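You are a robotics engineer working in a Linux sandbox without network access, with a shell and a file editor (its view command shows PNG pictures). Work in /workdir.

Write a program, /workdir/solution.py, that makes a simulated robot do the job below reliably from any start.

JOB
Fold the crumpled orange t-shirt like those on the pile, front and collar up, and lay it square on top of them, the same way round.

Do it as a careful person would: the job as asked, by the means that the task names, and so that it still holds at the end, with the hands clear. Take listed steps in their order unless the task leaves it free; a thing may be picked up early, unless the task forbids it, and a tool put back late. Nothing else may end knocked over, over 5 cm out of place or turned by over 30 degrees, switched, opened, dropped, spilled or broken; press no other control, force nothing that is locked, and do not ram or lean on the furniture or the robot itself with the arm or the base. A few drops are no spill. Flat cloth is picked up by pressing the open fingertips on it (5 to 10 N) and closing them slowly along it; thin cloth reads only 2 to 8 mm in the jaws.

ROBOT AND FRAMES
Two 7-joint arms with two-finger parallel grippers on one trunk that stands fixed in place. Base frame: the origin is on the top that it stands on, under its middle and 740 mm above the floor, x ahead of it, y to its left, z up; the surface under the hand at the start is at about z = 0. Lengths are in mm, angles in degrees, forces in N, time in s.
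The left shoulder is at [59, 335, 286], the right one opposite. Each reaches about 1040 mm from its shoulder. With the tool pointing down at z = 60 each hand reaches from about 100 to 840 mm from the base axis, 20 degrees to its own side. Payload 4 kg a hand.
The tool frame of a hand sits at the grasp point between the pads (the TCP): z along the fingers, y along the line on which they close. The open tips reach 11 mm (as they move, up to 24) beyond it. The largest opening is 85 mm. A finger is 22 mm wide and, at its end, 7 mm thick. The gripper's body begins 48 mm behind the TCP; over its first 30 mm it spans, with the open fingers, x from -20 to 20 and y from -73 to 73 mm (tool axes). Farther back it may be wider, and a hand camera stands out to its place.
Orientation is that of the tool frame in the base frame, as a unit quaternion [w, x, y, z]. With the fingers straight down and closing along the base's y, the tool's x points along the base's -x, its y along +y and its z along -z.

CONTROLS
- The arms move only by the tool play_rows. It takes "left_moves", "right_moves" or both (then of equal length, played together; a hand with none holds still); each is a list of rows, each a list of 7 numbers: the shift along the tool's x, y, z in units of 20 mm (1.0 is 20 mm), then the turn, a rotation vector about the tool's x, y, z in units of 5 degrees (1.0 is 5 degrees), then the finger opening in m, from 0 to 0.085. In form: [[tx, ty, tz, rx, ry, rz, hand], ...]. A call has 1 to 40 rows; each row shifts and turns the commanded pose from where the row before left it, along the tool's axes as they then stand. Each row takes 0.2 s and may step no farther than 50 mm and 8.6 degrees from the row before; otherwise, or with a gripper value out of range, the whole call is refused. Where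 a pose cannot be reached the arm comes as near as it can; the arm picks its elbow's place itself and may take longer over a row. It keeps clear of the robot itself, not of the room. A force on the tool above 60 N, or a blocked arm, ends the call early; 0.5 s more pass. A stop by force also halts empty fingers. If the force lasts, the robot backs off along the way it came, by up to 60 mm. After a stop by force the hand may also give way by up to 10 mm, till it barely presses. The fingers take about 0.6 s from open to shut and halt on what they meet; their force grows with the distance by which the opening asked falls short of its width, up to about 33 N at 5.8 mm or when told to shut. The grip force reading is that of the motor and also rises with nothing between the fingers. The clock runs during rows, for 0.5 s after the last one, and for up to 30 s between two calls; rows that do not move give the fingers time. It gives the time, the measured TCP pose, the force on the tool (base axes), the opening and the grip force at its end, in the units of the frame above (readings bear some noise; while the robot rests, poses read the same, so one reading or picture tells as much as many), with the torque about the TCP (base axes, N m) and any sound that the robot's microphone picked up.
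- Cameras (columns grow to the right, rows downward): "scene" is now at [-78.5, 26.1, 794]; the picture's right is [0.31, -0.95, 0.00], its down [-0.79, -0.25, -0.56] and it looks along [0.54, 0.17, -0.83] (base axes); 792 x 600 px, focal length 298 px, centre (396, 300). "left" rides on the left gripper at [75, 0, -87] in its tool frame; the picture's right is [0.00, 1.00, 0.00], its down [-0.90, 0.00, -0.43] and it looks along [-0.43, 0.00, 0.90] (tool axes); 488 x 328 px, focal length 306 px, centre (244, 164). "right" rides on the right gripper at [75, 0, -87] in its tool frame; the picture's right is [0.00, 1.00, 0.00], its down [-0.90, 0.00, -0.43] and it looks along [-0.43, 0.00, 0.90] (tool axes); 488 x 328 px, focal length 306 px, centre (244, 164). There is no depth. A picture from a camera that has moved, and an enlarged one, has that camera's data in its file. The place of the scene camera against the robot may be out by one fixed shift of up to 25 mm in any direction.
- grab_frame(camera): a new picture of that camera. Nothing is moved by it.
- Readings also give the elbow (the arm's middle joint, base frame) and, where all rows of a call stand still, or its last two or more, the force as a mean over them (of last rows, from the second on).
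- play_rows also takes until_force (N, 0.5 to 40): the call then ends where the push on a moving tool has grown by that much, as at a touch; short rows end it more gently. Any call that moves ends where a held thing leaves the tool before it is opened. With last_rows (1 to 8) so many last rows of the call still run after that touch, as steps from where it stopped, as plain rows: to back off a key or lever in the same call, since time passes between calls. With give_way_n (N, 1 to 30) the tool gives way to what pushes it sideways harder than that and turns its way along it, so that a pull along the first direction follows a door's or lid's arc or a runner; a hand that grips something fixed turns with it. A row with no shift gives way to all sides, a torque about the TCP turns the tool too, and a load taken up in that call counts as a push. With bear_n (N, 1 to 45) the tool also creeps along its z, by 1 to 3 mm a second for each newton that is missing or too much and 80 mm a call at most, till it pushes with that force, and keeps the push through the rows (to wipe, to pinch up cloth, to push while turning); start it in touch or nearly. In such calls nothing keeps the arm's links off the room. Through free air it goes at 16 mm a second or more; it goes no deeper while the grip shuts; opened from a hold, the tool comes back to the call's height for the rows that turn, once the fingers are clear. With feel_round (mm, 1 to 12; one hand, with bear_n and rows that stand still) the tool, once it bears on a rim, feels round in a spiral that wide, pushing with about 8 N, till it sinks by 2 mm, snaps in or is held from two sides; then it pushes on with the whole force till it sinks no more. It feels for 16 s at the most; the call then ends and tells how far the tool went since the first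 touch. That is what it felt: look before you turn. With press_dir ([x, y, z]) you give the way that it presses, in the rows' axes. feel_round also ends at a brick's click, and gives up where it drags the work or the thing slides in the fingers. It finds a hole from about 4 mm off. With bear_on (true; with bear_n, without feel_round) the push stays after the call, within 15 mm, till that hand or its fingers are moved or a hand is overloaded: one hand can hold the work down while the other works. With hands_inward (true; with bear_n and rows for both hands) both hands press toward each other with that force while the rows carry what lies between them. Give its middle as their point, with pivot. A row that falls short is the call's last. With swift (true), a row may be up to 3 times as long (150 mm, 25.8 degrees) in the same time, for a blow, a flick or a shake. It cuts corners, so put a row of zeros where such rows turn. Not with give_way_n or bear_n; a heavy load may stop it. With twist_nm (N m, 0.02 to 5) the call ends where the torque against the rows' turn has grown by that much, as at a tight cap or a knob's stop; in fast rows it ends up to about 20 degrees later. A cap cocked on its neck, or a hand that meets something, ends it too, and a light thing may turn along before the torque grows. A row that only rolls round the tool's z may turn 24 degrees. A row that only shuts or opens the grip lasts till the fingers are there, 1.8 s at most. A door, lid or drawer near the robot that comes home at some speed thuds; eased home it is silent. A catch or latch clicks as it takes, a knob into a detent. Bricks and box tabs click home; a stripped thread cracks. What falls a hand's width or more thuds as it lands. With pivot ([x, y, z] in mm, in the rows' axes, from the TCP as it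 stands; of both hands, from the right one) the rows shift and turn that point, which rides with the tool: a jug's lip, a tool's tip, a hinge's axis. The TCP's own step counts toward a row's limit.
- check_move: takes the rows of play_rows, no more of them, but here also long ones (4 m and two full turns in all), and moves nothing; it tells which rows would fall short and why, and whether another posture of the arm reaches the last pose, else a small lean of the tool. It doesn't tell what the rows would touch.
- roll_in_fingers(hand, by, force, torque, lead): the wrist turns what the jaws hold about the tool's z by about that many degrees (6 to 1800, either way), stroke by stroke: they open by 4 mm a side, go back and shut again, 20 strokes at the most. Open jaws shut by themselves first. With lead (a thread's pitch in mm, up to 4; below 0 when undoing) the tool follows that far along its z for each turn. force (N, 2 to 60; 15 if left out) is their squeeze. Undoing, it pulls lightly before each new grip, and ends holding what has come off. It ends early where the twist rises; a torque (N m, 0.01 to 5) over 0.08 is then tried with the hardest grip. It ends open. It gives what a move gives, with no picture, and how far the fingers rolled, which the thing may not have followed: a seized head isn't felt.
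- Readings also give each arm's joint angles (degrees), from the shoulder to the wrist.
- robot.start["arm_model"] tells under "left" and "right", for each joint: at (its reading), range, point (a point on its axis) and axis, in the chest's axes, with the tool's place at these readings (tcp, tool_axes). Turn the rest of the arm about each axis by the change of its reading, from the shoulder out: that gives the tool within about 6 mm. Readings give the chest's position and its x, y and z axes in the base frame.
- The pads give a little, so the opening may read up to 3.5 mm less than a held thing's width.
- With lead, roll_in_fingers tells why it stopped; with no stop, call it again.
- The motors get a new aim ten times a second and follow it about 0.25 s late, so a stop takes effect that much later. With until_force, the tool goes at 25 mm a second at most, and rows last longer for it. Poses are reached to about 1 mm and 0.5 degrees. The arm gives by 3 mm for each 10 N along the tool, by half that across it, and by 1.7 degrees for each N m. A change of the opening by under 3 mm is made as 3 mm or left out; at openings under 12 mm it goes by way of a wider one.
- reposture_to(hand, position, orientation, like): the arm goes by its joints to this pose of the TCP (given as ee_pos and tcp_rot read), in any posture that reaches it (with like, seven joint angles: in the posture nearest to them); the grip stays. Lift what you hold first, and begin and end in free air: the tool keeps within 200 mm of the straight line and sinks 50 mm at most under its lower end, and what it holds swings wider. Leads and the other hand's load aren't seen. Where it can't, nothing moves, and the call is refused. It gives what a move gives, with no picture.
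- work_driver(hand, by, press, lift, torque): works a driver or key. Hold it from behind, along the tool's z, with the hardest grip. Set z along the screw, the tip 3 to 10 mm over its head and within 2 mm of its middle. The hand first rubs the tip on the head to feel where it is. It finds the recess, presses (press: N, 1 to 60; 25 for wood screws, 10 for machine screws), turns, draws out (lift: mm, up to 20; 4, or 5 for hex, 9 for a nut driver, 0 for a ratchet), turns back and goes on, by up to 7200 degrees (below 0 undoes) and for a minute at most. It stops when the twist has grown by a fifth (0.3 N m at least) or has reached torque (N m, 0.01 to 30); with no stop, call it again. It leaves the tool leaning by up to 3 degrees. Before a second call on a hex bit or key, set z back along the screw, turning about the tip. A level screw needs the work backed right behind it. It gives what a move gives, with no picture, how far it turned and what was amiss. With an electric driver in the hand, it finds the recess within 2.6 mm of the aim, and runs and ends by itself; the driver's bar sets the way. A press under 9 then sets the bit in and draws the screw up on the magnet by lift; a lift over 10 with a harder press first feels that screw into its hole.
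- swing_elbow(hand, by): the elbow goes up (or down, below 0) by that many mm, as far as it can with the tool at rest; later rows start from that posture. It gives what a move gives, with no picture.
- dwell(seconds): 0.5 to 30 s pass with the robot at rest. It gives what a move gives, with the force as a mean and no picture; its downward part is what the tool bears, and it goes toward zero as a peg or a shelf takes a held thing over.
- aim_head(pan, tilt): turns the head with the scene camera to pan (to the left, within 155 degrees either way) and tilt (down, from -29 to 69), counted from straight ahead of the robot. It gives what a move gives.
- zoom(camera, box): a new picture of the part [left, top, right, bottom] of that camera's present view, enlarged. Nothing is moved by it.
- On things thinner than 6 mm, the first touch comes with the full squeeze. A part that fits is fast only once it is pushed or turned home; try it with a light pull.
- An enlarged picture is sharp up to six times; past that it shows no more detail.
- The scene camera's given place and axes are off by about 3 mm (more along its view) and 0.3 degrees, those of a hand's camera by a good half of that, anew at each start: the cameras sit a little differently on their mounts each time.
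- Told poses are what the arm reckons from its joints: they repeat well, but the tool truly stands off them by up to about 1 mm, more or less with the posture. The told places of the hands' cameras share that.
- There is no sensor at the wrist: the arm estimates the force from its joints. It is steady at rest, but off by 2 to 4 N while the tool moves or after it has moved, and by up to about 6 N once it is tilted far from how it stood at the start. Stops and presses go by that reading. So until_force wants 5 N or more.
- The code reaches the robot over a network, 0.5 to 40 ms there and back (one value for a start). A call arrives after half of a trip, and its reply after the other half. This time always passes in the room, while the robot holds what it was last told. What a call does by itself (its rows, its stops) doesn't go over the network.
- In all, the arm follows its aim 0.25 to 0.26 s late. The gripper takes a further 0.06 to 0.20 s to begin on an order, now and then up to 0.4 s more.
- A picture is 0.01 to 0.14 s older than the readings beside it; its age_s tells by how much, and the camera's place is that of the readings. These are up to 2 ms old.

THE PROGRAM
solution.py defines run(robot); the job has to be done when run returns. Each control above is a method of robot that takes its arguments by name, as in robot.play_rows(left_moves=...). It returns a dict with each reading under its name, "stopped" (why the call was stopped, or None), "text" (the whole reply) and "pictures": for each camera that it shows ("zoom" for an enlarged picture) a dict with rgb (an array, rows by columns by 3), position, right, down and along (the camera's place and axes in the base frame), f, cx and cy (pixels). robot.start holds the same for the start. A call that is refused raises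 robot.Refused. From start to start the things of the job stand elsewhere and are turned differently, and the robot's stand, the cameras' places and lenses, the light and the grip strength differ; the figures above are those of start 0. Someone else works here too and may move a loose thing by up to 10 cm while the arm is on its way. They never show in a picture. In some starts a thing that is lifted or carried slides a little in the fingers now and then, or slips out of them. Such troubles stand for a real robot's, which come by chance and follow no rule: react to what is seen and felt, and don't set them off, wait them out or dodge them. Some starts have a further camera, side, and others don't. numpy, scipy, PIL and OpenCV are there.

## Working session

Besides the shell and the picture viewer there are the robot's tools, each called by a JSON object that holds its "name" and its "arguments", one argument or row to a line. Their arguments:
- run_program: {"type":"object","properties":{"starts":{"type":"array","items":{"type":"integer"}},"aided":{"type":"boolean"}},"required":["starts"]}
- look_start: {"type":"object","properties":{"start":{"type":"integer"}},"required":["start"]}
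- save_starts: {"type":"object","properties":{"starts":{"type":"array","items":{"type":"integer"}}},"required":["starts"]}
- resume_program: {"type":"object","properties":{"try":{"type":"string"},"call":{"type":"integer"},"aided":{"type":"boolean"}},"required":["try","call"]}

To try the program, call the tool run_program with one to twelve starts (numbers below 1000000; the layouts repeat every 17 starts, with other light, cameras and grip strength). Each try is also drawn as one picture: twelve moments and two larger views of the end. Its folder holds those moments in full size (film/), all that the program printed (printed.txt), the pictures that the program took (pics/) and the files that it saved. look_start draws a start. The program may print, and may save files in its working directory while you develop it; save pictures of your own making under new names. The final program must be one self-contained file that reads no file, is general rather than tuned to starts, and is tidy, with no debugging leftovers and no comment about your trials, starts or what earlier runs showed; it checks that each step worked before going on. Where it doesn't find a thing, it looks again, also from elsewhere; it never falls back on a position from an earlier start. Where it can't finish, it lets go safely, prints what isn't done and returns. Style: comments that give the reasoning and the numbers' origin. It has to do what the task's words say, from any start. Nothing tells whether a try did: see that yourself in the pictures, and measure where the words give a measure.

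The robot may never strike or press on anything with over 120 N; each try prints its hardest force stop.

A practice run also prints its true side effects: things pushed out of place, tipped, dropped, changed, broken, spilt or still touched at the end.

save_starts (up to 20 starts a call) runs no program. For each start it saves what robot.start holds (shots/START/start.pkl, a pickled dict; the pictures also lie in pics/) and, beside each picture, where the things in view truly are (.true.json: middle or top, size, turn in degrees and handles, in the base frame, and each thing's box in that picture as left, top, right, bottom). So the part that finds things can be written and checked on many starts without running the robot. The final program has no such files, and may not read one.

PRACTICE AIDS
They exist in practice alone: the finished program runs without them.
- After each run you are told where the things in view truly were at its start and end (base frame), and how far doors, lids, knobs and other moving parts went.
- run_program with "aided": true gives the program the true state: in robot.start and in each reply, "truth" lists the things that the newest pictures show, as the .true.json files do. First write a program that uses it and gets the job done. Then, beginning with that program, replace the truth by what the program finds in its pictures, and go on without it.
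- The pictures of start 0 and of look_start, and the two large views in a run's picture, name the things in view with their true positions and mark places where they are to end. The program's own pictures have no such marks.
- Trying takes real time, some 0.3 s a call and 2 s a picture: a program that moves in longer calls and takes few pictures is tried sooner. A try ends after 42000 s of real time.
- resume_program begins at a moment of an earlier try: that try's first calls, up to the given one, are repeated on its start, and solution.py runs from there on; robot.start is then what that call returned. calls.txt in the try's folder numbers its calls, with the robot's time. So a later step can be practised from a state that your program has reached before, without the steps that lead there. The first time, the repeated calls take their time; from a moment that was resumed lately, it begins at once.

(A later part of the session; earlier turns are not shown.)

```bash
cd /workdir/dev; cat src/e_room.py src/f_plan.py
```

```text
# -------------------------------------------------------------------- room

def blend(views, image_of, height=0):
    """Mean of an image over the views on the plan, and where any of them sees."""
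    total, count = 0, 0
    for view in views:
        seen = view.seen(height)
        total, count = total + (view.plan(image_of(view), height).T * seen.T).T, count + seen
    return (total.T / np.maximum(count, 1).T).T, count > 0


def find_table(views):
    """The table's four edges as (outward normal, offset), and those of them that are walls.

    An edge lies in the table's plane, so it falls on the same line in all views,
    and it is darker on its outer side: the floor, or the shadow in the seam to a
    wall.  Beyond a seam it gets bright again, and that tells the walls.
    """
    slope, count = 0, 0
    for view in views:
        shade = cv2.GaussianBlur(view.plan(np.log(view.colour.sum(-1))), (0, 0), 1.5)
        seen = cv2.erode(view.seen().astype(np.uint8), np.ones((11, 11)))
        slope, count = slope + np.stack(np.gradient(shade)[::-1], -1) * seen[..., None], count + seen
    darker = -slope / np.maximum(count, 1)[..., None] / CELL
    rows, columns = np.nonzero(length(darker) > .008)       # 0.8 % a mm: above stains and soft shadows
    points, normals = cells_to_mm(np.c_[columns, rows]), bearing(darker[rows, columns])
    feet = np.array(POSTS, float)[:3, :2]

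    def line(angle):
        offsets = points[abs(wrap(normals - angle)) < 12] @ unit(angle)
        votes, bins = np.histogram(offsets, np.arange((feet @ unit(angle)).max() + 35, 1500, 4))
        votes = np.convolve(votes, (1, 2, 1), 'same')
        return votes.max(), bins[votes.argmax()] + 2

    turn = max(np.arange(0, 90, .5), key=lambda a: sum(line(a + side)[0] for side in (0, 90, 180, 270)))
    edges = [(unit(turn + side), line(turn + side)[1]) for side in (0, 90, 180, 270)]
    corners = np.array([n * d + m * e for (n, d), (m, e) in zip(edges, edges[1:] + edges[:1])])
    light, seen = blend(views, lambda view: view.colour.sum(-1))
    walls = []
    for (normal, offset), a, b in zip(edges, np.roll(corners, 1, 0), corners):
        spots = np.linspace(a, b, 60)[:, None] + np.array([4, 8, 12, 60])[:, None] * normal
        values = look_up(light, spots)[look_up(seen, spots).all(1)]
        if len(values) > 10 and np.median(values[:, :3].min(1) / values[:, 3]) < .85:
            walls.append((normal, offset + 8))
    return corners, walls


def rectangle(outline, near):
    """Frame at the centre of the least rectangle round an outline, turned least from `near`; its size."""
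    centre, _, angle = cv2.minAreaRect(outline.astype(np.float32))
    frame = np.array([*centre, near + wrap(angle - near, 90)])
    return frame, np.ptp(to_local(frame, outline), axis=0)


class Pile:
    """The folded shirts: a frame at their middle with y toward the collar, their size and height."""

    def __init__(self, frame, size, top):
        self.frame, self.size, self.top = frame, size, top
        self.body = size - 11            # what to fold to: folds spread a little, and the collar's points stand out

    def local(self, margin=0):
        half = self.size / 2 + margin
        return box(half[0], -half[1], half[1])

    def outline(self, margin=0):
        return to_world(self.frame, self.local(margin))


class Room:
    """The table, its walls, and what stands on it apart from the orange shirt."""

    def __init__(self, views):
        self.corners, self.walls = find_table(views)
        self.top = filled(self.corners)
        self.to_edge = distance_to(~self.top) - distance_to(self.top)
        # What the survey could not see counts as taken, except right round the robot's own posts.
        self.things = np.zeros_like(self.top)
        posts = np.any([filled(box(105, -105, 105) + (x, y)) for x, y, _, _ in POSTS[:3]], 0)
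        self.blind = opened(self.top & ~np.any([view.seen() for view in views], 0) & ~posts, 50)
        self.note(views)

    def tint(self, view):
        """Colour of each pixel as against the bare table's, whatever the light and the camera's cast."""
        tint = np.log(view.colour[..., ::2] / view.colour[..., 1:2])
        on_table = look_up(self.top, view.ground()) & view.valid & ~view.orange
        if on_table.sum() < 2000:
            return np.zeros_like(tint)
        light = view.colour.sum(-1)
        return tint - np.median(tint[on_table & (light >= np.median(light[on_table]))], 0)

    def foreign(self, views, height):
        """Where the views show something that is not the table, and where the shirt does not hide that.

        The table's own tint varies by 0.05; a pale blue basket differs from it by 0.2.
        """
        other = blend(views, lambda view: (length(self.tint(view)) > .13) & ~view.shirt(), height)[0]
        shown = blend(views, lambda view: ~view.shirt(), height)[0]
        return opened((other > shown / 2) & (shown > .3) & (self.to_edge > 12), 14), shown > .3

    def note(self, views):
        """Bring the plan of the things up to date where these views see."""
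        foreign, shown = self.foreign(views, 20)
        self.things = opened(np.where(shown, foreign, self.things), 14)
        self.outlines = [cv2.convexHull(o.astype(np.float32))[:, 0].astype(float) for o in outlines(self.things, 2500)]
        self.to_things = distance_to(np.any([self.blind] + [filled(o) for o in self.outlines], 0))

    def cramp(self, cloth):
        """How tight it is for cloth to lie at these points."""
        to_posts = np.min([length(cloth - (x, y)) - radius for x, y, radius, _ in POSTS[:3]], 0)
        return (excess(look_up(self.to_edge, cloth).min(-1), 45, -5) + excess(to_posts.min(-1), 45, 5)
                + excess(look_up(self.to_things, cloth).min(-1), 70, 15))

    def pile_outline(self):
        """The thing whose size is most like that of a shirt folded in thirds and in half."""
        misfits = [abs(np.log(np.sort(rectangle(o, 0)[1]) / (.58 * 2 * HEM, NECK[1] / 2))).max() for o in self.outlines]
        return self.outlines[np.argmin(misfits)] if misfits and min(misfits) < .25 else None

    def measure_pile(self, view, near, top):
        """The top shirt of the pile, from a view that shows all four sides; None if it does not."""
        tint = view.plan(self.tint(view), top - 6)        # its rounded rim lies a little below its top
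        seen = view.seen(top - 6)
        known = filled(near) & seen & (length(tint) > .13) & (view.plan(view.shirt(), top - 6) < .5)
        if known.sum() * CELL ** 2 < 5000:
            return None
        colour = np.median(tint[known], 0)
        same = opened(seen & (length(tint - colour) < length(colour) / 2) & (self.to_edge > 0), 6)
        found = [o for o in outlines(same, 15000) if length(o.mean(0) - near.mean(0)) < 200]
        if not found or np.mean(look_up(distance_to(~seen), found[0]) < 6) > .15:       # a whole side is 22 %
            return None
        frame, size = rectangle(found[0], 0)
        if size[0] > size[1]:
            frame, size = rectangle(found[0], frame[2] + 90)
        # A print sits on the chest, and that lies toward the fold, away from the collar.
        printed = (distance_to(~filled(found[0])) > 8) & ~same
        if printed.sum() * CELL ** 2 < 300:
            return None
        if to_local(frame, cells_to_mm(np.argwhere(printed)[:, ::-1])).mean(0)[1] > 0:
            frame[2] = wrap(frame[2] + 180)
        return Pile(frame, size + 10, top)                # the rim's last 5 mm are lost in its shadow


# ----------------------------------------------------------------- strokes
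# The shirt's right half, lying flat: x from its middle, y from its hem.  These
# are the measures of the small t-shirt, taken from pictures of it laid out.
HEM, ARMPIT, SLEEVE, SEAM, NECK, NAPE = 160, (161, 252), (205, 360), (130, 392), (50, 428), (0, 413)
CUFFS = 470        # between two hands that hold it taut by its cuffs

# A stroke gives each hand that takes part a list of poses in some frame, as a
# rule a grip and then the way along which the cloth is led.
SPARE = 11         # the outer finger comes down this far outside the cloth's edge
THIN, THICK = 39, 60   # openings for a bare edge and for one with more layers a little way behind it
OVERHANG = 60      # the collar is laid this far past the hem, which makes the front as long as on the pile
ASIDE = 65         # from the middle to each of two hands side by side: any nearer, they would have to lean apart
CREEP = 10         # while the folded shirt hangs its flaps loosen, and the collar moves this far toward the first side fold
AJAR = 13          # down to this opening the fingers close slowly; by then the cloth has risen between them


def grip(edge, inward, opening=THIN, lean=2):
    """The pose of a pinch on an edge: its inner finger stays, its outer one sweeps the edge in.

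    On a stack the fingers lean, so that the outer one is on the table while the
    inner one is on top of the cloth.
    """
    along = unit(inward)
    return pose(np.asarray(edge) + along * (opening - SPARE), max(2.5, .45 * lean), inward + 90, along * lean, opening)


def inward_of(grips):
    """A grip's direction into the cloth and its lean; it always leans that way a little."""
    along = unit(grips[..., 3] - 90)
    lean = dot(grips[..., 4:6], along)
    return along * np.sign(lean)[..., None], abs(lean)


def tipping(grip):
    """A grip's tilt about the line on which the fingers close."""
    return dot(grip[4:6], unit(grip[3]))


def over(grips):
    """Where the open hand waits above a grip."""
    poses = grips.copy()
    poses[..., :3] += at(-inward_of(grips)[0] * grips[..., 6:] / 2, CLEAR)
    return poses


def way(points, inward=90, tilt=(0, 0)):
    return [pose(p[:2], p[2], inward + 90, tilt) for p in points]


def arc(start, end, height, inward, count):
    """Half an ellipse from one point over to another."""
    angles = np.linspace(0, np.pi, count + 1)[1:, None]
    start, end = np.asarray(start, float), np.asarray(end, float)
    return way(start + (end - start) * (1 - np.cos(angles)) / 2 + np.sin(angles) * [0, 0, height], inward)


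def pair(side):
    """Each hand with the sign of its x, given that of the left one."""
    return ('left', side), ('right', -side)


def drag(hand):
    """Hang the shirt from one point and draw it down along -y: its lowest point trails."""
    return {hand: way([(0, 440, 496), (0, 220, 255), (0, 0, 12)])}


def spread(side, span):
    """Hang it from two tips and draw it down along -y, so that it falls open behind the hands."""
    return {h: way([(s * span / 2, 400, 400), (s * span / 2, 200, 200), (s * span / 2, 0, 11)], 90 + 90 * s)
            for h, s in pair(side)}


def take_hem(side, half=HEM, edges=(0, 0)):
    """Grips on the hem's corners; `edges` tells where its edge lies at either hand."""
    return {h: [grip((s * (half - 10), y), 90)] for (h, s), y in zip(pair(side), edges)}


def lay_by_hem(side):
    """The collar touches first; the hands travel the shirt's length, or a pleat would be left across it."""
    return {h: way([(s * (HEM - 12), y, z) for y, z in ((447, 426), (242, 216), (47, 24), (22, 9))]) for h, s in pair(side)}


def take_side(side, sleeve_hand, sleeve=(SLEEVE[0], SLEEVE[1] - 14), hem=(HEM, 14)):
    return {h: [grip((side * x, y), 90 + 90 * side)] for h, (x, y) in ((sleeve_hand, sleeve), (OTHER[sleeve_hand], hem))}


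def fold_side(grips, side, half_width, count=2):
    """Fold one side in by its sleeve and its hem corner.

    At the sleeve the bend takes up 8 mm of cloth; the open hem springs back by as much.
    The sleeve is let go higher up, since the other one may lie there already.
    """
    stroke = {}
    for hand, (first,) in grips.items():
        bend, z = (8, 24) if first[1] > ARMPIT[1] else (0, 11)
        end = side * (2 * half_width + bend) - first[0]
        stroke[hand] = [first, *arc(first[:3], (end, first[1], z), .45 * abs(end - first[0]), 90 + 90 * side, count)]
    return stroke


def tow(side, width, distance):
    """Draw the strip nearer by its hem."""
    grips = {h: grip((s * (width / 2 - 15), 0), 90, lean=4) for h, s in pair(side)}
    return {h: [g, *way([(g[0], g[1] - distance, 9)])] for h, g in grips.items()}


def fold_in_half(side, spots):
    """Take the strip by its shoulders, flaps and all, and bring them over to the hem.

    The hands rise and sink at less than 45 degrees, so that they never pull at the half that stays.
    """
    stroke = {}
    for hand, s in pair(side):
        x = spots[s][0] + 2 * s                    # a little wider keeps the collar edge taut
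        stroke[hand] = [grip(spots[s], -90, THICK, 5), *way([(x, 200, 165), (x, THICK - SPARE - OVERHANG, 26)], -90)]
    return stroke


def take_packet(side, size):
    """Take the folded shirt (frame at its middle, y to the collar) by its fold, so that both halves hang down.

    The hands keep well in from the corners: held there, the flaps would swing outward and widen it.
    """
    return {h: [grip((s * ASIDE, -size / 2), 90, lean=9),
                *way([(s * ASIDE, 90 - size / 2, 76), (s * ASIDE, 180 - size / 2, size + 20)])]
            for h, s in pair(side)}


def lay_packet(side, size, top):
    """The collar touches first.  The hands sink as fast as they travel, so that it is drawn along by no more than 5 mm."""
    hang = size - (THIN - SPARE)
    steps = ((-20, hang + 70), (0, hang + 22), (hang / 2, hang / 2 + 24), (hang + 4, 22))
    return {h: way([(s * ASIDE, size / 2 + 5 - y, top + z) for y, z in steps], 90, (0, 15)) for h, s in pair(side)}


def put(frame, stroke):
    """A stroke in a frame, or in each of many frames."""
    return {h: placed(np.asarray(frame)[..., None, :], np.array(poses)) for h, poses in stroke.items()}


def slant(poses):
    """How far the line from the right hand to the left one is turned from lying square across the robot."""
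    return wrap(bearing(np.subtract(poses['left'], poses['right'])) - 90)


def joined(first, second):
    """One stroke after another.  Two hands turn with the line between them, so that the cloth is not wrung."""
    stroke = {}
    for hand in first:
        old = np.array(first[hand])
        new = np.array(np.broadcast_to(second[hand], old.shape[:-2] + second[hand].shape[-2:]))
        if len(first) == 2:
            turn = slant(second) - slant(first)[..., -1:]
        else:
            turn = heading(hand, new) - heading(hand, old)[..., -1:]
        new[..., 3] = old[..., -1:, 3] + turn
        stroke[hand] = np.concatenate([old, new], -2)
    return stroke


def moved(frames, x, y, turn=0):
    return np.concatenate([to_world(frames, np.array([x, y], float)), frames[..., 2:] + turn], -1)


def sideways(frames, end):
    """The shirt's own frame after it was spread by one side, with its hem toward this end of the x axis."""
    return moved(frames, end * 180, HEM - 28, end * 90)


def rate(room, stroke, keep=7):
    """Strain of a stroke with the best tilts and each camera on its better side; and the stroke so done.

    For many frames at once, only the strains are given.
    """
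    fits = {}
    for hand, poses in stroke.items():
        both = np.stack([poses, poses + [0, 0, 0, 180, 0, 0, 0]], -3)
        grips = int(poses[..., 0, 6].max() > 0)
        # Rather than roll the wrist near its stop, a hand twists the tuft that it holds.
        roll = roll_of(hand, both)
        roll += wrap(roll[..., :1]) - roll[..., :1]
        twist = np.clip(np.clip(roll, -135, 135) - roll, -50, 50) * (np.arange(roll.shape[-1]) >= grips)
        both[..., 3] += twist
        if len(stroke) == 2:
            # A camera that stands out toward a near hand needs both hands to lean apart.
            across = (stroke[OTHER[hand]] - poses)[..., None, :, :2]
            facing = (dot(unit(both[..., 3]), across) > .7 * length(across)) & (length(across) < 220)
            both[..., 4:6] += 10 * facing[..., None] * unit(both[..., 3])
        first = both[..., :grips, :]
        parts = [eased(hand, first, room.walls, keep, over(first)), eased(hand, both[..., grips:, :], room.walls, keep)]
        options, balls, strain = (np.concatenate(p, axis) for p, axis in zip(zip(*parts), (-3, -4, -2)))
        middle = np.concatenate([over(first), both[..., grips:, :]], -2)[..., :2]       # the open gripper is 146 mm wide
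        near = excess(look_up(room.to_things, middle), 95, 62) + excess(look_up(room.to_edge, both[..., :2]), 45, 10)
        extra = excess(abs(roll + twist), 150, 170) + (twist / 30) ** 2 + near * (both[..., 2] < 40)
        options[..., grips:, :, :] = both[..., grips:, None, :]      # along the way, the tilts are chosen when it is played
        fits[hand] = options, balls, strain + extra[..., None]
    hands = [h for h in HANDS if h in stroke]
    # The axes are: frames, first camera's side, second one's, poses, first tilt, second tilt.
    total = fits[hands[0]][2][..., :, None, :, :, None]
    if len(hands) == 2:
        total = total + fits['right'][2][..., None, :, :, None, :] + crowding(
            fits['left'][1][..., :, None, :, :, None, :, :], fits['right'][1][..., None, :, :, None, :, :, :])
    each = total.min((-1, -2))
    whole = (each.max(-1) + each.mean(-1)) / 2
    if whole.ndim > 2:
        return whole.min((-1, -2)), None
    sides = np.unravel_index((whole + each[..., 0]).argmin(), whole.shape)      # the grip cannot be eased later on
    tilts = np.array([np.unravel_index(t.argmin(), t.shape) for t in total[sides]]).T
    stroke = {h: fits[h][0][side, np.arange(len(tilt)), tilt] for h, side, tilt in zip(hands, sides, tilts)}
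    for poses in stroke.values():
        # A tipped finger works with the low third of its 22 mm, so the hand is set off till that is on the spot.
        poses[:, :2] += np.clip(tipping(poses[0]), -8, 8) * unit(poses[:, 3])
    return whole.min(), stroke


def least(room, *strokes, keep=1):
    return np.min([rate(room, stroke, keep)[0] for stroke in strokes], 0)


def patch(half_widths):
    """Points that cover a shape given as (y, half width) pairs."""
    rows, widths = np.array(half_widths, float).T
    rows_at = np.unique(np.r_[rows, np.arange(rows[0], rows[-1], 60)])
    return np.array([(share * np.interp(y, rows, widths), y) for y in rows_at for share in np.linspace(-1, 1, 7)])


def best_frame(room, cloth, costs):
    """The frame on the table in which the cloth has room and the strokes strain the arms least."""
    def ranked(frames, keep):
        total = room.cramp(to_world(frames[:, None], cloth))
        for cost, count in zip([None, *costs], np.geomspace(keep, keep / 10, len(costs) + 1)):
            if cost:                               # in portions, which keeps the arrays small
                total = total + np.concatenate([cost(some) for some in np.array_split(frames, len(frames) // 150 + 1)])
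            order = np.argsort(total)[:int(count)]
            frames, total = frames[order], total[order]
        return frames, total

    spots = grid(np.arange(0, 900, 35), np.arange(-800, 800, 35))
    spots = spots[(look_up(room.to_edge, spots) > 0)
                  & (np.max([length(spots - SHOULDER[h][:2]) for h in HANDS], 0) < 1000)]
    frames = np.array([(*spot, turn) for spot in spots for turn in range(0, 360, 10)], float)
    frames, total = ranked(frames[room.cramp(to_world(frames[:, None], cloth)) < 2 * LIMIT], 4000)
    if not len(frames):
        raise Trouble('there is no room on the table')
    frames, total = ranked((frames[:4, None] + grid((-14, 0, 14), (-14, 0, 14), (-4, 0, 4))).reshape(-1, 3), 1000)
    return frames[0], total[0]


DRAGGED = patch(((-25, 40), (250, 125), (480, 100)))
SPREAD = patch(((-30, 240), (200, 230), (365, 170)))
FLAT = patch(((0, HEM), (250, HEM + 10), (360, SLEEVE[0]), (NECK[1], 60)))
STRIP = patch(((0, 92), (NECK[1], 92)))
PACKET = patch(((-45, 120), (230, 120)))
TOWS = (0, *range(40, 221, 15))


class Layout:
    """Where on the table each step is done."""

    def __init__(self, room, pile):
        self.room, self.pile = room, pile
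        _, self.shift, self.side = min(((*self.pile_place(pile, side), side) for side in (-1, 1)), key=lambda found: found[0])
        # Folding in half turns the collar end round, so the hands' sides swap between the two frames.
        self.flat = best_frame(room, FLAT, [
            lambda f: least(room, put(f, lay_by_hem(-self.side))),
            lambda f: np.maximum(*[least(room, put(f, take_hem(side))) for side in (1, -1)]),
            lambda f: self.side_fold(f, 1),
            lambda f: self.side_fold(f, -1),
            self.last_steps])[0]
        self.drags = {h: best_frame(room, DRAGGED, [
            lambda f: least(room, put(f, drag(h))),
            lambda f: least(room, put(f, {h: [grip((0, -20), 90)], OTHER[h]: [grip((0, 470), -90)]})),
            lambda f: least(room, put(f, {OTHER[h]: [grip((0, 280), -90)]}))])[0] for h in HANDS}
        self.spread, _, self.spread_side = min(((*best_frame(room, SPREAD, [
            lambda f: least(room, put(f, spread(side, CUFFS))),
            lambda f: least(room, put(moved(f, 0, 340, 180), take_hem(-side))),
            lambda f: least(room, *[put(sideways(f, end), take_hem(s)) for end in (1, -1) for s in (1, -1)]),
            *[lambda f, h=h, s=s: least(room, put(f, {h: [grip((s * 90, 330), -90 - s * 35)],
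                                                      OTHER[h]: [grip((-s * 190, -22), 90 - s * 25)]}))
              for h, s in pair(side)]]), side) for side in (-1, 1)), key=lambda found: found[1])
        self.planned_cramp = self.cramp()

    def cramp(self):
        places = (self.flat, FLAT), (self.spread, SPREAD), *[(frame, DRAGGED) for frame in self.drags.values()]
        return sum(self.room.cramp(to_world(frame, shape)) for frame, shape in places)

    def outdated(self):
        """Whether something has come to stand in the way since."""
        return self.cramp() > self.planned_cramp + LIMIT

    def onto_pile(self, side, frame):
        return put(frame, lay_packet(side, self.pile.body[1], self.pile.top))

    def pile_place(self, pile, side):
        """The least strain of laying the shirt on the pile, and how far the pile must slide along its axes for that."""
        shifts = np.array([(0, 0)] + [unit(a) * d for a in (0, 90, 180, 270) for d in range(40, 321, 40)])
        frames = np.array([moved(pile.frame, *shift) for shift in shifts])
        cost = 6 * (length(shifts) > 0) + length(shifts) / 40 + least(self.room, self.onto_pile(side, frames), keep=4)
        cost += excess(look_up(self.room.to_edge, to_world(frames[:, None], pile.local())).min(-1), 20, -5)
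        return cost.min(), shifts[cost.argmin()]

    def side_fold(self, frames, side):
        return least(self.room, *[put(frames, fold_side(take_side(side, h), side, self.pile.body[0] / 2)) for h in HANDS])

    def finishing(self, frames, distance):
        """Strain of the last steps if the strip is first towed this far."""
        width, size = self.pile.body
        towed = moved(frames, 0, -distance)
        carry = joined(put(moved(towed, 0, size / 2 - OVERHANG, 180), take_packet(self.side, size)),
                       self.onto_pile(self.side, moved(self.pile.frame, *self.shift)))
        carry = {h: poses[..., [0, 2, 3, -1], :] for h, poses in carry.items()}
        fold = put(towed, fold_in_half(-self.side, {s: (s * ASIDE, 420) for s in (1, -1)}))
        cost = least(self.room, fold, keep=4) + least(self.room, carry, keep=4)
        if distance:
            cost = cost + 2 + least(self.room, put(frames, tow(-self.side, width, distance)), keep=4)
        return cost + self.room.cramp(to_world(towed[..., None, :], STRIP))

    def last_steps(self, frames):
        return np.min([self.finishing(frames, distance) for distance in TOWS[::4]], 0)
```

```bash
cd /workdir/dev; cat src/d_view.py src/g_shirt.py; cat clean.py packs.py story.py
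```

```text
# ------------------------------------------------------------------- views
# All seeing is done with the hand cameras, whose places are known best.  Their
# pictures are mapped onto a plan of the table: row = y, column = x.
CELL, PLAN_ORIGIN, PLAN_SIZE = 2., np.array([-600., -1200]), (900, 1200)
# Picture axes in the tool frame: right, down, along.
CAMERA_AXES = np.array([[0, 1, 0], [-.9017, 0, -.4323], [-.4323, 0, .9017]])
FIELD = np.array([.77, .51])       # slopes of the picture's edges, less a small margin


def cells_to_mm(cells):
    return PLAN_ORIGIN + CELL * np.asarray(cells, float)


def look_up(plan, xy):
    """Values of a plan at points; those outside it get the value at its rim."""
    column, row = np.moveaxis(np.clip(np.rint((xy - PLAN_ORIGIN) / CELL), 0, np.array(PLAN_SIZE) - 1).astype(int), -1, 0)
    return plan[row, column]


def filled(polygon):
    plan = np.zeros(PLAN_SIZE[::-1], np.uint8)
    return cv2.fillPoly(plan, [np.rint((polygon - PLAN_ORIGIN) / CELL).astype(np.int32)], 1) > 0


def distance_to(mask):
    return CELL * np.minimum(cv2.distanceTransform((~mask).astype(np.uint8), cv2.DIST_L2, 5), 1000)


def opened(mask, width):
    """A mask without its parts that are narrower than this."""
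    return cv2.morphologyEx(mask.astype(np.uint8), cv2.MORPH_OPEN, np.ones([int(width / CELL) | 1] * 2)) > 0


def outlines(mask, least):
    """Outer outlines of the patches of at least this area, largest first."""
    found = cv2.findContours(mask.astype(np.uint8), cv2.RETR_EXTERNAL, cv2.CHAIN_APPROX_NONE)[0]
    found = sorted(found, key=cv2.contourArea, reverse=True)
    return [cells_to_mm(c[:, 0]) for c in found if cv2.contourArea(c) * CELL ** 2 >= least]


def area(outline):
    return cv2.contourArea(outline.astype(np.float32))


def covering(hand, poses):
    """Centres and radii of balls that cover an arm; the first seven are its upper arm."""
    balls = posture(hand, poses)[0]
    chain = np.concatenate([np.broadcast_to(SHOULDER[hand], balls[..., :1, :].shape), balls[..., :9, :]], -2)
    _, y, z = tool_axes(poses)
    links = [chain[..., i // 2, :] / 2 + chain[..., (i + 1) // 2, :] / 2 for i in range(19)]
    fingers = [poses[..., :3] - back * z + side * (poses[..., 6:] / 2 + 5) * y for back in (8, 30, 52) for side in (-1, 1)]
    return np.concatenate([np.stack(links + fingers, -2), balls[..., 9:FINGERS, :]], -2), np.array([62] * 19 + [18] * 6 + [38] * 4)


def blocked(eye, rays, centres, radii):
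    """Which lines of sight meet a ball."""
    centres = centres - eye[..., None, :]
    grazing = np.sqrt(np.maximum(dot(centres, centres) - radii ** 2, 0))
    return (rays / length(rays)[..., None] @ np.swapaxes(centres, -1, -2) > grazing[..., None, :]).any(-1)


def unhidden(hand, poses, eye, axes, rays):
    """Which lines of sight of a hand's camera miss its fingers, its arm and the robot's posts."""
    slopes = rays @ np.swapaxes(axes, -1, -2)
    across, down = np.moveaxis(slopes[..., :2] / np.maximum(slopes[..., 2:], 1e-3), -1, 0)
    # The fingers rise from the lower edge of the picture; their tips are 125 mm from the lens.
    opening = poses[..., 6:]
    beside = abs(across) - opening / 2 / 125 + .01
    hidden = (down > .125 - (OPEN - opening) / 1200) & (beside > 0) & (beside < .08 + down)
    posts = np.array([(x, y, z, radius + 12) for x, y, radius, top in POSTS for z in range(0, top, 35)], float)
    centres, radii = covering(hand, poses)
    return ~(hidden | blocked(eye, rays, posts[:, :3], posts[:, 3]) | blocked(eye, rays, centres[..., :7, :], radii[:7]))


def sights(hand, poses, points):
    """The camera's place at these poses, its rays to the points, and which of them it shows."""
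    tcp, tool = tool_frame(poses)
    eye, axes = tcp + tool @ CAMERA_AT, CAMERA_AXES @ np.swapaxes(tool, -1, -2)
    rays = points - eye[..., None, :]
    slopes = rays @ np.swapaxes(axes, -1, -2)
    return eye, rays, (abs(slopes[..., :2]) < FIELD * slopes[..., 2:]).all(-1) & unhidden(hand, poses, eye, axes, rays)


def vantages(hand, centre):
    """Poses all over the hand's reach from which its camera looks at a point of the table."""
    turn, radius, z, roll = grid((-75, -45, -22, 0, 22, 45, 75), range(200, 701, 70), range(250, 571, 80), range(-135, 136, 45)).T
    course = np.clip(heading(hand, centre) + turn, *{'left': (-70, 115), 'right': (-115, 70)}[hand])    # in front of the posts
    poses = np.c_[around(hand, course, radius), z, course + roll, np.zeros((len(z), 2)), np.full(len(z), OPEN)]
    for _ in range(3):
        tcp, tool = tool_frame(poses)
        eye = tcp + tool @ CAMERA_AT
        away = centre - eye[:, :2]
        # The camera looks 26 degrees toward the fingers; the free part of its picture is 5 degrees above that.
        poses[:, 4:6] = unit(bearing(away)) * np.degrees(np.arctan2(length(away), eye[:, 2]))[:, None] + 21 * unit(poses[:, 3])
    return poses[length(poses[:, 4:6]) < 62]


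class View:
    """A picture of a hand camera, without the parts that show the robot itself."""

    def __init__(self, picture, hand, poses):
        self.eye, self.focal = np.array(picture['position'], float), picture['f']
        self.axes = np.array([picture[k] for k in ('right', 'down', 'along')], float)
        # Pixel indices name pixel centres, half a pixel in from the picture's own coordinates.
        self.centre = np.array([picture['cx'], picture['cy']]) - .5
        self.colour = cv2.GaussianBlur(picture['rgb'].astype(np.float32), (0, 0), .8) + 1
        height, width = self.colour.shape[:2]
        rays = at(grid(range(2, width, 4), range(2, height, 4)) - self.centre, self.focal) @ self.axes
        clear = (unhidden(hand, poses[hand], self.eye, self.axes, rays)
                 & ~blocked(self.eye, rays, *covering(OTHER[hand], poses[OTHER[hand]])))
        clear = clear.reshape(len(range(2, width, 4)), -1).T
        self.valid = cv2.resize(clear.astype(np.float32), (width, height)) > .9
        red, green, blue = np.moveaxis(self.colour, -1, 0)
        # Ratios of the channels hold in light and shade, but not from one light or camera to the next.  The
        # cloth has 27 to 45 % as much blue as red and the table 2.2 times that, so the limit is set between them.
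        warm = self.valid & (red > 25) & (green > .42 * red) & (green < .9 * red)
        sure = (blue / red)[warm & (blue < .48 * red)]
        self.orange = warm & (blue < red * (min(1.45 * np.median(sure), .61) if len(sure) > 600 else .48))

    def plan(self, image, height=0):
        """An image of this view on the plan, taken to lie at that height; 0 where it is not seen."""
        steps = np.stack([(CELL, 0, 0), (0, CELL, 0), at(PLAN_ORIGIN, height) - self.eye], 1)
        lens = np.array([[self.focal, 0, self.centre[0]], [0, self.focal, self.centre[1]], [0, 0, 1]])
        return cv2.warpPerspective(image.astype(np.float32), lens @ self.axes @ steps, PLAN_SIZE,
                                   flags=cv2.INTER_LINEAR | cv2.WARP_INVERSE_MAP)

    def sample(self, image, points):
        """Values of an image at points in the room, and whether the view shows these."""
        slopes = (points - self.eye) @ self.axes.T
        where = (self.centre + self.focal * slopes[:, :2] / np.maximum(slopes[:, 2:], 1)).astype(np.float32)[None]
        values, shown = (cv2.remap(i.astype(np.float32), where, None, cv2.INTER_LINEAR)[0] for i in (image, self.valid))
        return values, shown > .99

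    def ground(self):
        """The point of the table's plane behind each pixel."""
        rays = at(np.moveaxis(np.indices(self.valid.shape)[::-1], 0, -1) - self.centre, self.focal) @ self.axes
        return self.eye[:2] - rays[..., :2] * self.eye[2] / np.minimum(rays[..., 2:], -1)

    def shirt(self):
        """The orange cloth with its print and the blur round its edge."""
        return ndimage.maximum_filter(ndimage.binary_fill_holes(self.orange), 19)

    def seen(self, height=0):
        return self.plan(self.valid, height) > .99


# ------------------------------------------------------------------- shirt
HALF_OUTLINE = np.array([(0, 0), (HEM, 0), ARMPIT, SLEEVE, SEAM, NECK, NAPE], float)
BODY = border(np.r_[HALF_OUTLINE, HALF_OUTLINE[-2:0:-1] * (-1, 1)], 12)
BODY = BODY[(BODY[:, 1] < ARMPIT[1] - 25) | (abs(BODY[:, 0]) < 100)]     # the sleeves lie differently each time
PRINT = 2750       # the area of the picture on its chest
POINTS = 8         # how far the collar's points stand out of a folded shirt
DISC = np.array([spot for spot in grid(*[range(-48, 49, 6)] * 2) if length(spot) < 50])


class Shirt:
    """The orange shirt as seen from above.  Where views overlap, the earlier one counts."""

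    def __init__(self, views, room, height):
        self.views = views
        cloth = seen = np.zeros(PLAN_SIZE[::-1], bool)
        for view in views:
            cloth, seen = np.where(seen, cloth, view.plan(view.orange, height) > .5), seen | view.seen(height)
        cloth &= seen & (room.to_edge > -100)
        found = outlines(~opened(~cloth, 6), 3000)
        self.found = bool(found)
        if not found:
            return
        self.trace(found[0])
        inside = filled(found[0])
        self.whole = look_up(distance_to(~seen), self.outline).min() > 6
        self.to_print = distance_to(~cloth & inside)
        self.print = cells_to_mm(np.argwhere(opened(inside & seen & ~cloth, 8))[:, ::-1])
        self.shows_print = len(self.print) * CELL ** 2 > PRINT / 4

    def trace(self, line):
        """Note the outline, anticlockwise and with a point every 2 mm, and its corners and notches."""
        self.depth = distance_to(~filled(line)) - distance_to(filled(line))       # negative outside the cloth
        line = line[::-1] if cv2.contourArea(line.astype(np.float32), True) < 0 else line
        line = ndimage.gaussian_filter1d(line, 1.5, axis=0, mode='wrap')
        along = np.cumsum(length(line - np.roll(line, 1, 0)))
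        line = self.outline = np.stack([np.interp(np.arange(0, along[-1], CELL), along, c, period=along[-1]) for c in line.T], 1)
        bend = wrap(bearing(np.roll(line, -18, 0) - line) - bearing(line - np.roll(line, 18, 0)))
        self.corners, self.notches = (np.flatnonzero((b > 45) & (b == ndimage.maximum_filter1d(b, 41, mode='wrap')))
                                      for b in (bend, -bend))

    def inward(self, point):
        """The bearing into the cloth from a point of its outline."""
        return bearing(DISC[look_up(self.depth, point + DISC) > 0].mean(0))

    def farthest(self, point):
        return self.outline[np.argmax(length(self.outline - point))]

    def neighbours(self, frame):
        """Two tips to hold next, after a lay by two others that ended on the x axis of this frame.

        The shirt falls open when it hangs from two neighbours among its sleeves and hem corners.
        """
        line, count = self.outline, len(self.outline)
        x, y = to_local(frame, line).T
        ends = {way: line[np.argmax(-way * x - y)] for way in (1, -1)}      # reached along the outline either way
        free = self.corners[y[self.corners] > 90]
        # A free sleeve has a corner within 110 mm of its armpit's notch; on the hem's side there is none so near.
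        cuffs = [(way * (corner - notch) % count * CELL, notch, way)
                 for notch in self.notches[y[self.notches] > 70] for corner in free for way in (1, -1)]
        if not cuffs or min(cuffs)[0] > 110:
            lowest = line[max(free, key=y.__getitem__, default=np.argmax(y))]
            return lowest, min(ends.values(), key=lambda end: abs(length(end - lowest) - 2 * HEM))
        _, notch, way = min(cuffs)
        along = way * (free - notch) % count * CELL
        cuff = line[free[np.argmax(along * (along < 170))]]                 # the cuff's upper corner
        # The end that was held beyond its shoulder is the other sleeve if it is far off, or else the neck.
        if length(ends[way] - cuff) > 320:
            return cuff, ends[way]
        return cuff, next((tip for tip in line[free[np.argsort(-along)]] if length(tip - cuff) > 220), ends[-way])

    def edge(self, frame, axis, sign, where):
        """How far the cloth reaches along an axis of a frame, in a finger's width round `where` on the other axis."""
        local = to_local(frame, self.outline)
        off = abs(local[:, 1 - axis] - where)
        return np.max(sign * local[off < off.min() + 5, axis])

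    def cuff(self, frame, side):
        """The upper corner of a sleeve of the flat shirt."""
        return self.outline[np.argmax(to_local(frame, self.outline) @ (side, .5))]

    def askew(self, frame):
        """Whether a sleeve is tucked in or the collar is off the middle: the body, a tube, has rolled off its seams."""
        x = to_local(frame, self.outline)[:, 0]
        collar = np.subtract(*[self.edge(frame, 0, side, NAPE[1] - 5) for side in (1, -1)]) / 2
        return min(x.max(), -x.min()) < HEM + 12 or abs(collar) > 21

    def droops(self, frame):
        """Whether a shoulder has a pleat; smooth, it reaches out 165 mm just below its seam."""
        return min(self.edge(frame, 0, side, SEAM[1] - 12) for side in (1, -1)) < 146

    def side_grips(self, frame, side, sleeve_hand):
        """Grips on one side of the flat shirt: on the sleeve's tip and on the hem's corner."""
        sleeve = to_local(frame, self.cuff(frame, side))[1] - 14
        return take_side(side, sleeve_hand, *[(self.edge(frame, 0, side, y), y) for y in (sleeve, 14)])

    def hem(self):
        """The hem's frame and half width if it lies open: a straight edge of its length between square corners."""
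        line, count, corners = self.outline, len(self.outline), self.corners
        best = None, 1
        for a, b in ((a, b) for a in corners for b in corners if 1.55 * HEM < length(line[b] - line[a]) < 2.15 * HEM):
            frame = np.array([*(line[a] + line[b]) / 2, bearing(line[b] - line[a])])
            local = to_local(frame, np.roll(line, -a, 0))
            end = (b - a) % count
            sides = local[-np.arange(20, 70)] - local[0], local[(end + np.arange(20, 70)) % count] - local[end]
            misfit = max(abs(local[:end, 1]).max() / 30, abs(wrap(bearing(np.concatenate(sides)) - 90)).max() / 30)
            if misfit < best[1]:
                best = (frame, local[end, 0]), misfit
        return best[0]

    def fit(self, points, frame):
        """The frame near the given one in which these points lie best on the outline, and their misfit.

        The misfit leaves out the worst twentieth of them: a turned-up corner does not count.
        """
        for step in (16, 8, 4, 2, 1):
            frames = frame + grid(*[range(-2, 3)] * 3) * (step, step, step / 4)
            frame = frames[np.minimum(abs(look_up(self.depth, to_world(frames[:, None], points))), 25).mean(-1).argmin()]
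        return frame, np.percentile(abs(look_up(self.depth, to_world(frame, points))), 95)

    def faces_up(self, frame):
        """Whether all the print shows on this frame's middle line, toward -y: a twist or a loose flap hides some."""
        if len(self.print) * CELL ** 2 < .8 * PRINT:
            return False
        x, y = to_local(frame, self.print).mean(0)
        return abs(x) < 24 and y < -18

    def collar(self, frame):
        """How far the collar is off the middle of the folded shirt: its two points stand out of the edge at +y."""
        xs = np.arange(-110, 111, 2)
        x, y = to_local(frame, self.outline).T
        off = abs(x - xs[:, None])
        top = np.where(off < off.min(1, keepdims=True) + 1.5, y, y.max() - 45).max(1)
        middle, half = grid(range(-40, 41), NECK[0] + np.arange(-6, 4, 3)).T
        inside, points, outside = (np.interp(middle - half - d, xs, top) + np.interp(middle + half + d, xs, top) for d in (-22, 0, 12))
        return middle[np.argmax(points - .75 * inside - .25 * outside)]

    def core(self):
        """The outline without the slivers of light that show round an edge."""
        return (outlines(opened(self.depth > 0, 8), 0) or [self.outline])[0]

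    def squared(self, near):
        """Frame and size of the rectangle that the shirt fills, and by how much its outline strays from that.

        Each side lies where the outline runs along it for the most part.  Whatever sticks out counts;
        the rounded corners and the neck's dip, a tenth of the outline, do not.
        """
        outline = self.core()
        frame = rectangle(outline, near)[0]
        for _ in range(3):
            local = to_local(frame, self.outline)
            sides = np.r_[local.T, -local.T] / np.tile(np.ptp(local, axis=0), 2)[:, None]
            sides = [local[(sides.argmax(0) == i) & (abs(sides[1 - i % 2]) < .4)] for i in range(4)]
            if min(map(len, sides)) < 10:
                return frame, np.ptp(local, axis=0), np.inf
            reach = np.array([np.median(side[:, i % 2]) for i, side in enumerate(sides)])
            slant = np.mean([np.polyfit(side[:, 1], side[:, 0], 1)[0] for side in sides[::2]])
            frame = moved(frame, *(reach[:2] + reach[2:]) / 2, -np.degrees(slant))
        size = reach[:2] - reach[2:]
        beyond = (abs(to_local(frame, outline)) - size / 2).max(1)
        return frame, size, max(beyond.max(), -np.percentile(beyond, 10))
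"""helpers for runs of the clean build: views from the saved pictures"""
from off import *
S, g = build('[a-i]'); np.set_printoptions(precision=0, suppress=True, linewidth=220)
def pose_of(p, opening=85):
    axes = np.array([p['right'], p['down'], p['along']]); tool = (np.linalg.inv(S.CAMERA_AXES) @ axes).T
    tcp = np.array(p['position']) - tool @ S.CAMERA_AT; x, z = tool[:, 0], tool[:, 2]; level = x + x[2] / (1 - z[2]) * (z - [0, 0, 1]); tip = tcp + S.tip_length(opening) * z
    return S.pose(tip[:2], tip[2], S.bearing(level), S.unit(S.bearing(z)) * np.degrees(np.arccos(min(-z[2], 1))), opening)
def view(f):
    p = load(f); h = 'left' if 'left' in f else 'right'; o = S.OTHER[h]
    return S.View(p, h, {h: pose_of(p), o: S.lookout(o, 100 if o == 'left' else -100, 300, 250, 0)})
def pics(d): return [f for f in sorted(glob.glob(d + '/pics/*.png'), key=lambda f: int(f.split('/')[-1].split('_')[0])) if '/000_' not in f]
def looks(d): return [f for f in pics(d)[12:] if json.load(open(f[:-3] + 'json'))['position'][2] > 290]
def num(f): return int(f.split('/')[-1].split('_')[0])
def plan(f, fr, z, k=1.5, size=(380, 420)):
    p = load(f)
    def uv(q): s = (q - p['position']) @ np.array([p['right'], p['down'], p['along']]).T; return np.array([p['cx'], p['cy']]) - .5 + p['f'] * s[..., :2] / np.maximum(s[..., 2:], 1)
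    c = np.array(size) / 2; loc = (np.moveaxis(np.indices(size[::-1])[::-1], 0, -1) - c) / (k, -k)
    im = cv2.remap(p['rgb'][..., ::-1].copy(), uv(S.at(S.to_world(fr, loc), z)).astype('f4'), None, cv2.INTER_CUBIC).astype(float)
    return np.clip(im * 215 / max(np.percentile(im, 98), 1), 0, 255).astype('u1'), lambda q: np.rint(np.array(q) * (k, -k) + c).astype('i4')
"""packs.py run 'k k': packets of a clean run, with the measures that decide"""
from clean import *
ims = []
for k in sys.argv[2].split():
  d = f'/workdir/runs/{sys.argv[1]}_start{k}'; R = S.Room([view(f) for f in pics(d)[:12]]); last = -9; pile = None; near = R.pile_outline()
  for f in looks(d):
    v = view(f); sh = S.Shirt([v], R, 15)
    on = sh.found and pile and S.length(sh.outline.mean(0) - pile.frame[:2]) < 230
    if not on and (not sh.found or not sh.whole or not pile):
        for shift in (0, 150):
            p = R.measure_pile(v, pile.outline() + (shift, 0) if pile else near, 42)
            if p and abs(p.size - (189, 229)).max() < 12: pile = p; print('     pile', num(f), p.frame, p.size); break
    if not sh.found or not sh.whole or not sh.shows_print or S.area(sh.outline) > 55000 or num(f) == last + 1: continue
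    z = 57 if on else 15; sh = S.Shirt([v], R, z); fr = S.rectangle(sh.outline, 0)[0]; fr, size, stray = sh.squared(S.bearing(fr[:2] - sh.print.mean(0)) - 90)
    if stray > 40 or abs(size - (185, 215)).max() > 40: continue
    last = num(f); e = ''
    if on:
        o = S.to_local(pile.frame, sh.core()); e = 'edges', np.r_[-o.min(0), o.max(0)] - np.tile(pile.size / 2, 2), 'rect', S.rectangle(o, 0)[1] - pile.size, 'size', size + (0, 8) - pile.size, 'turn', round(S.wrap(fr[2] - pile.frame[2])), 'beside', (R.foreign([v], 42)[0] & (sh.depth > -60)).sum()
    print(k, last, 'stack' if on else 'half ', fr, size, 'stray', round(stray), 'collar', sh.collar(fr), 'print', len(sh.print) * 4, S.to_local(fr, sh.print).mean(0), *e)
    im, px = plan(f, fr, z); cv2.polylines(im, [px(S.box(size[0] / 2, -size[1] / 2, size[1] / 2))], True, (0, 255, 0))
    if on: cv2.polylines(im, [px(S.to_local(fr, pile.outline()))], True, (255, 0, 0))
    cv2.putText(im, f"{k} {last} {'stack' if on else 'half'}", (2, 18), 0, .7, (0, 0, 255), 2); ims.append(im)
mont(ims, 'm.png', 7, 276, 305)
"""story.py run k: every look of a clean run, on the plan"""
from clean import *
ims = []
for k in sys.argv[2].split():
  d = f'/workdir/runs/{sys.argv[1]}_start{k}'; R = S.Room([view(f) for f in pics(d)[:12]]); last = -9
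  for f in looks(d):
    sh = S.Shirt([view(f)], R, 8)
    if not sh.found or num(f) == last + 1: continue
    last = num(f); c = (sh.outline.max(0) + sh.outline.min(0)) / 2; im, px = plan(f, np.array([*c, -90]), 8, .36, (216, 216))
    cv2.putText(im, f'{k} {num(f)}', (2, 14), 0, .5, (0, 0, 255), 1); ims.append(im)
mont(ims, 'm.png', 9, 216, 216)
```

```bash
cd /workdir/dev; ls ../runs/034_start190/pics | wc -l; time python3 packs.py 034 "187 188 190 191 192 193 194 195 197"
```

```text
402
     pile 38 [656. 483.  47.] [189. 227.]
187 58 half  [326. 541.   1.] [155. 244.] stray 19 collar 40.0 print 2216 [  3. -19.]
     pile 216 [657. 486.  47.] [189. 229.]
187 236 stack [663. 484.  53.] [194. 212.] stray 10 collar 0.0 print 2908 [  3. -42.] edges [13.  2. 12. -5.] rect [21. -0.] size [ 5. -9.] turn 5 beside 0
     pile 39 [654. 485.  48.] [187. 226.]
     pile 198 [654. 484.  48.] [188. 227.]
188 216 stack [654. 480.  52.] [181. 210.] stray 9 collar 6.0 print 2840 [  5. -44.] edges [11. -0. -6.  1.] rect [ 5. -4.] size [-8. -9.] turn 4 beside 0
     pile 40 [655. 480.  45.] [187. 226.]
     pile 172 [658. 484.  48.] [187. 226.]
190 191 stack [661. 482.  52.] [196. 216.] stray 11 collar -15.0 print 2768 [-12. -43.] edges [19.  5. 13.  2.] rect [24.  8.] size [ 8. -2.] turn 5 beside 0
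190 326 half  [ 199.  -74. -205.] [186. 210.] stray 7 collar 38.0 print 3308 [ 17. -33.]
     pile 329 [658. 484.  47.] [188. 227.]
190 346 stack [663. 480.  51.] [184. 206.] stray 7 collar 23.0 print 2572 [ -2. -44.] edges [  8.   1.   3. -14.] rect [ 10. -14.] size [ -4. -12.] turn 3 beside 0
     pile 357 [654. 478.  48.] [189. 227.]
190 486 half  [ 210.  -74. -206.] [179. 216.] stray 8 collar 25.0 print 3004 [ 16. -29.]
     pile 490 [657. 484.  47.] [187. 227.]
190 506 stack [661. 477.  54.] [188. 216.] stray 15 collar -12.0 print 2784 [ -5. -40.] edges [19.  9.  6. -5.] rect [24. -0.] size [ 1. -2.] turn 7 beside 0
     pile 517 [654. 479.  49.] [189. 228.]
190 818 half  [ 200.  -85. -204.] [186. 213.] stray 11 collar -9.0 print 2828 [ 11. -26.]
     pile 822 [657. 486.  48.] [188. 227.]
190 840 stack [665. 486.  46.] [188. 213.] stray 13 collar -17.0 print 2720 [  6. -34.] edges [-2.  2. 13. -2.] rect [11. -1.] size [ 1. -6.] turn -2 beside 0
     pile 40 [656. 483.  46.] [189. 227.]
191 60 half  [ 327.  533. -165.] [163. 216.] stray 30 collar -27.0 print 1652 [ 28. -18.]
191 203 half  [ 213.  -97. -108.] [203. 206.] stray 14 collar 38.0 print 2688 [-11. -41.]
     pile 217 [653. 481.  48.] [189. 228.]
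191 384 half  [ 206.  -63. -214.] [188. 209.] stray 9 collar -2.0 print 2648 [ 15. -41.]
     pile 387 [657. 484.  48.] [190. 228.]
191 404 stack [653. 480.  53.] [186. 214.] stray 10 collar -8.0 print 2788 [  5. -46.] edges [20. -2. -6.  0.] rect [14. -4.] size [-4. -5.] turn 5 beside 0
     pile 40 [656. 481.  47.] [188. 228.]
192 199 half  [ 205. -109. -219.] [176. 213.] stray 9 collar 14.0 print 2568 [ 24. -27.]
     pile 202 [657. 481.  47.] [190. 228.]
192 219 stack [656. 473.  51.] [182. 212.] stray 10 collar -14.0 print 2800 [  8. -38.] edges [15.  3. -7.  0.] rect [ 6. -5.] size [-8. -9.] turn 4 beside 0
     pile 40 [655. 483.  47.] [191. 229.]
193 241 half  [ 200.  -78. -217.] [192. 211.] stray 13 collar 0.0 print 3116 [ 18. -24.]
     pile 244 [656. 484.  47.] [191. 229.]
193 262 stack [658. 479.  51.] [198. 214.] stray 10 collar -20.0 print 2832 [  3. -34.] edges [20.  2.  3. -2.] rect [23. -4.] size [ 7. -8.] turn 3 beside 0
     pile 273 [650. 480.  48.] [187. 227.]
193 441 half  [ 211.  -74. -212.] [190. 214.] stray 14 collar 17.0 print 3124 [ 24. -27.]
     pile 445 [656. 484.  47.] [191. 229.]
193 461 stack [657. 478.  53.] [196. 216.] stray 9 collar -1.0 print 2908 [ 11. -35.] edges [19.  6.  3. -0.] rect [22.  0.] size [ 5. -5.] turn 5 beside 0
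     pile 40 [657. 482.  47.] [191. 227.]
194 269 half  [ 201.  -86. -202.] [193. 211.] stray 11 collar 31.0 print 2808 [ 24. -37.]
     pile 272 [656. 483.  48.] [190. 228.]
194 290 stack [664. 481.  51.] [183. 207.] stray 7 collar -8.0 print 2804 [ 10. -46.] edges [ 1.  1.  2. -9.] rect [-1. -9.] size [ -7. -14.] turn 3 beside 0
     pile 40 [654. 484.  47.] [188. 227.]
195 199 half  [ 177. -102. -214.] [183. 217.] stray 11 collar 6.0 print 3036 [ 16. -17.]
     pile 202 [654. 484.  47.] [188. 228.]
195 221 stack [654. 476.  50.] [198. 218.] stray 12 collar -12.0 print 2892 [ 11. -36.] edges [20.  6.  9.  2.] rect [29.  3.] size [10. -2.] turn 2 beside 0
     pile 233 [654. 486.  49.] [191. 229.]
195 448 half  [ 174.  -90. -119.] [209. 183.] stray 13 collar -37.0 print 2652 [-21. -27.]
     pile 451 [654. 483.  47.] [188. 227.]
195 469 stack [652. 479.  50.] [185. 208.] stray 12 collar -25.0 print 2780 [  5. -40.] edges [14.  4.  0.  4.] rect [17. -3.] size [ -2. -10.] turn 3 beside 0
     pile 480 [654. 487.  48.] [191. 228.]
195 643 half  [ 173. -106. -219.] [175. 217.] stray 8 collar 8.0 print 2168 [  9. -24.]
     pile 646 [654. 483.  47.] [188. 227.]
195 662 stack [658. 478.  52.] [180. 213.] stray 8 collar -2.0 print 2804 [ -1. -44.] edges [12.  4. -2. -3.] rect [ 5. -4.] size [-8. -6.] turn 5 beside 0
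     pile 41 [653. 479.  47.] [190. 226.]
197 380 half  [ 181.  -69. -211.] [178. 215.] stray 13 collar 2.0 print 3608 [ 11. -21.]
     pile 383 [655. 478.  47.] [188. 227.]
197 400 stack [652. 468.  49.] [178. 211.] stray 12 collar -13.0 print 3156 [ -0. -36.] edges [16.  4. -9.  1.] rect [4. 1.] size [-10.  -8.] turn 2 beside 0
real	1m42.370s
user	2m34.080s
sys	0m2.304s
```

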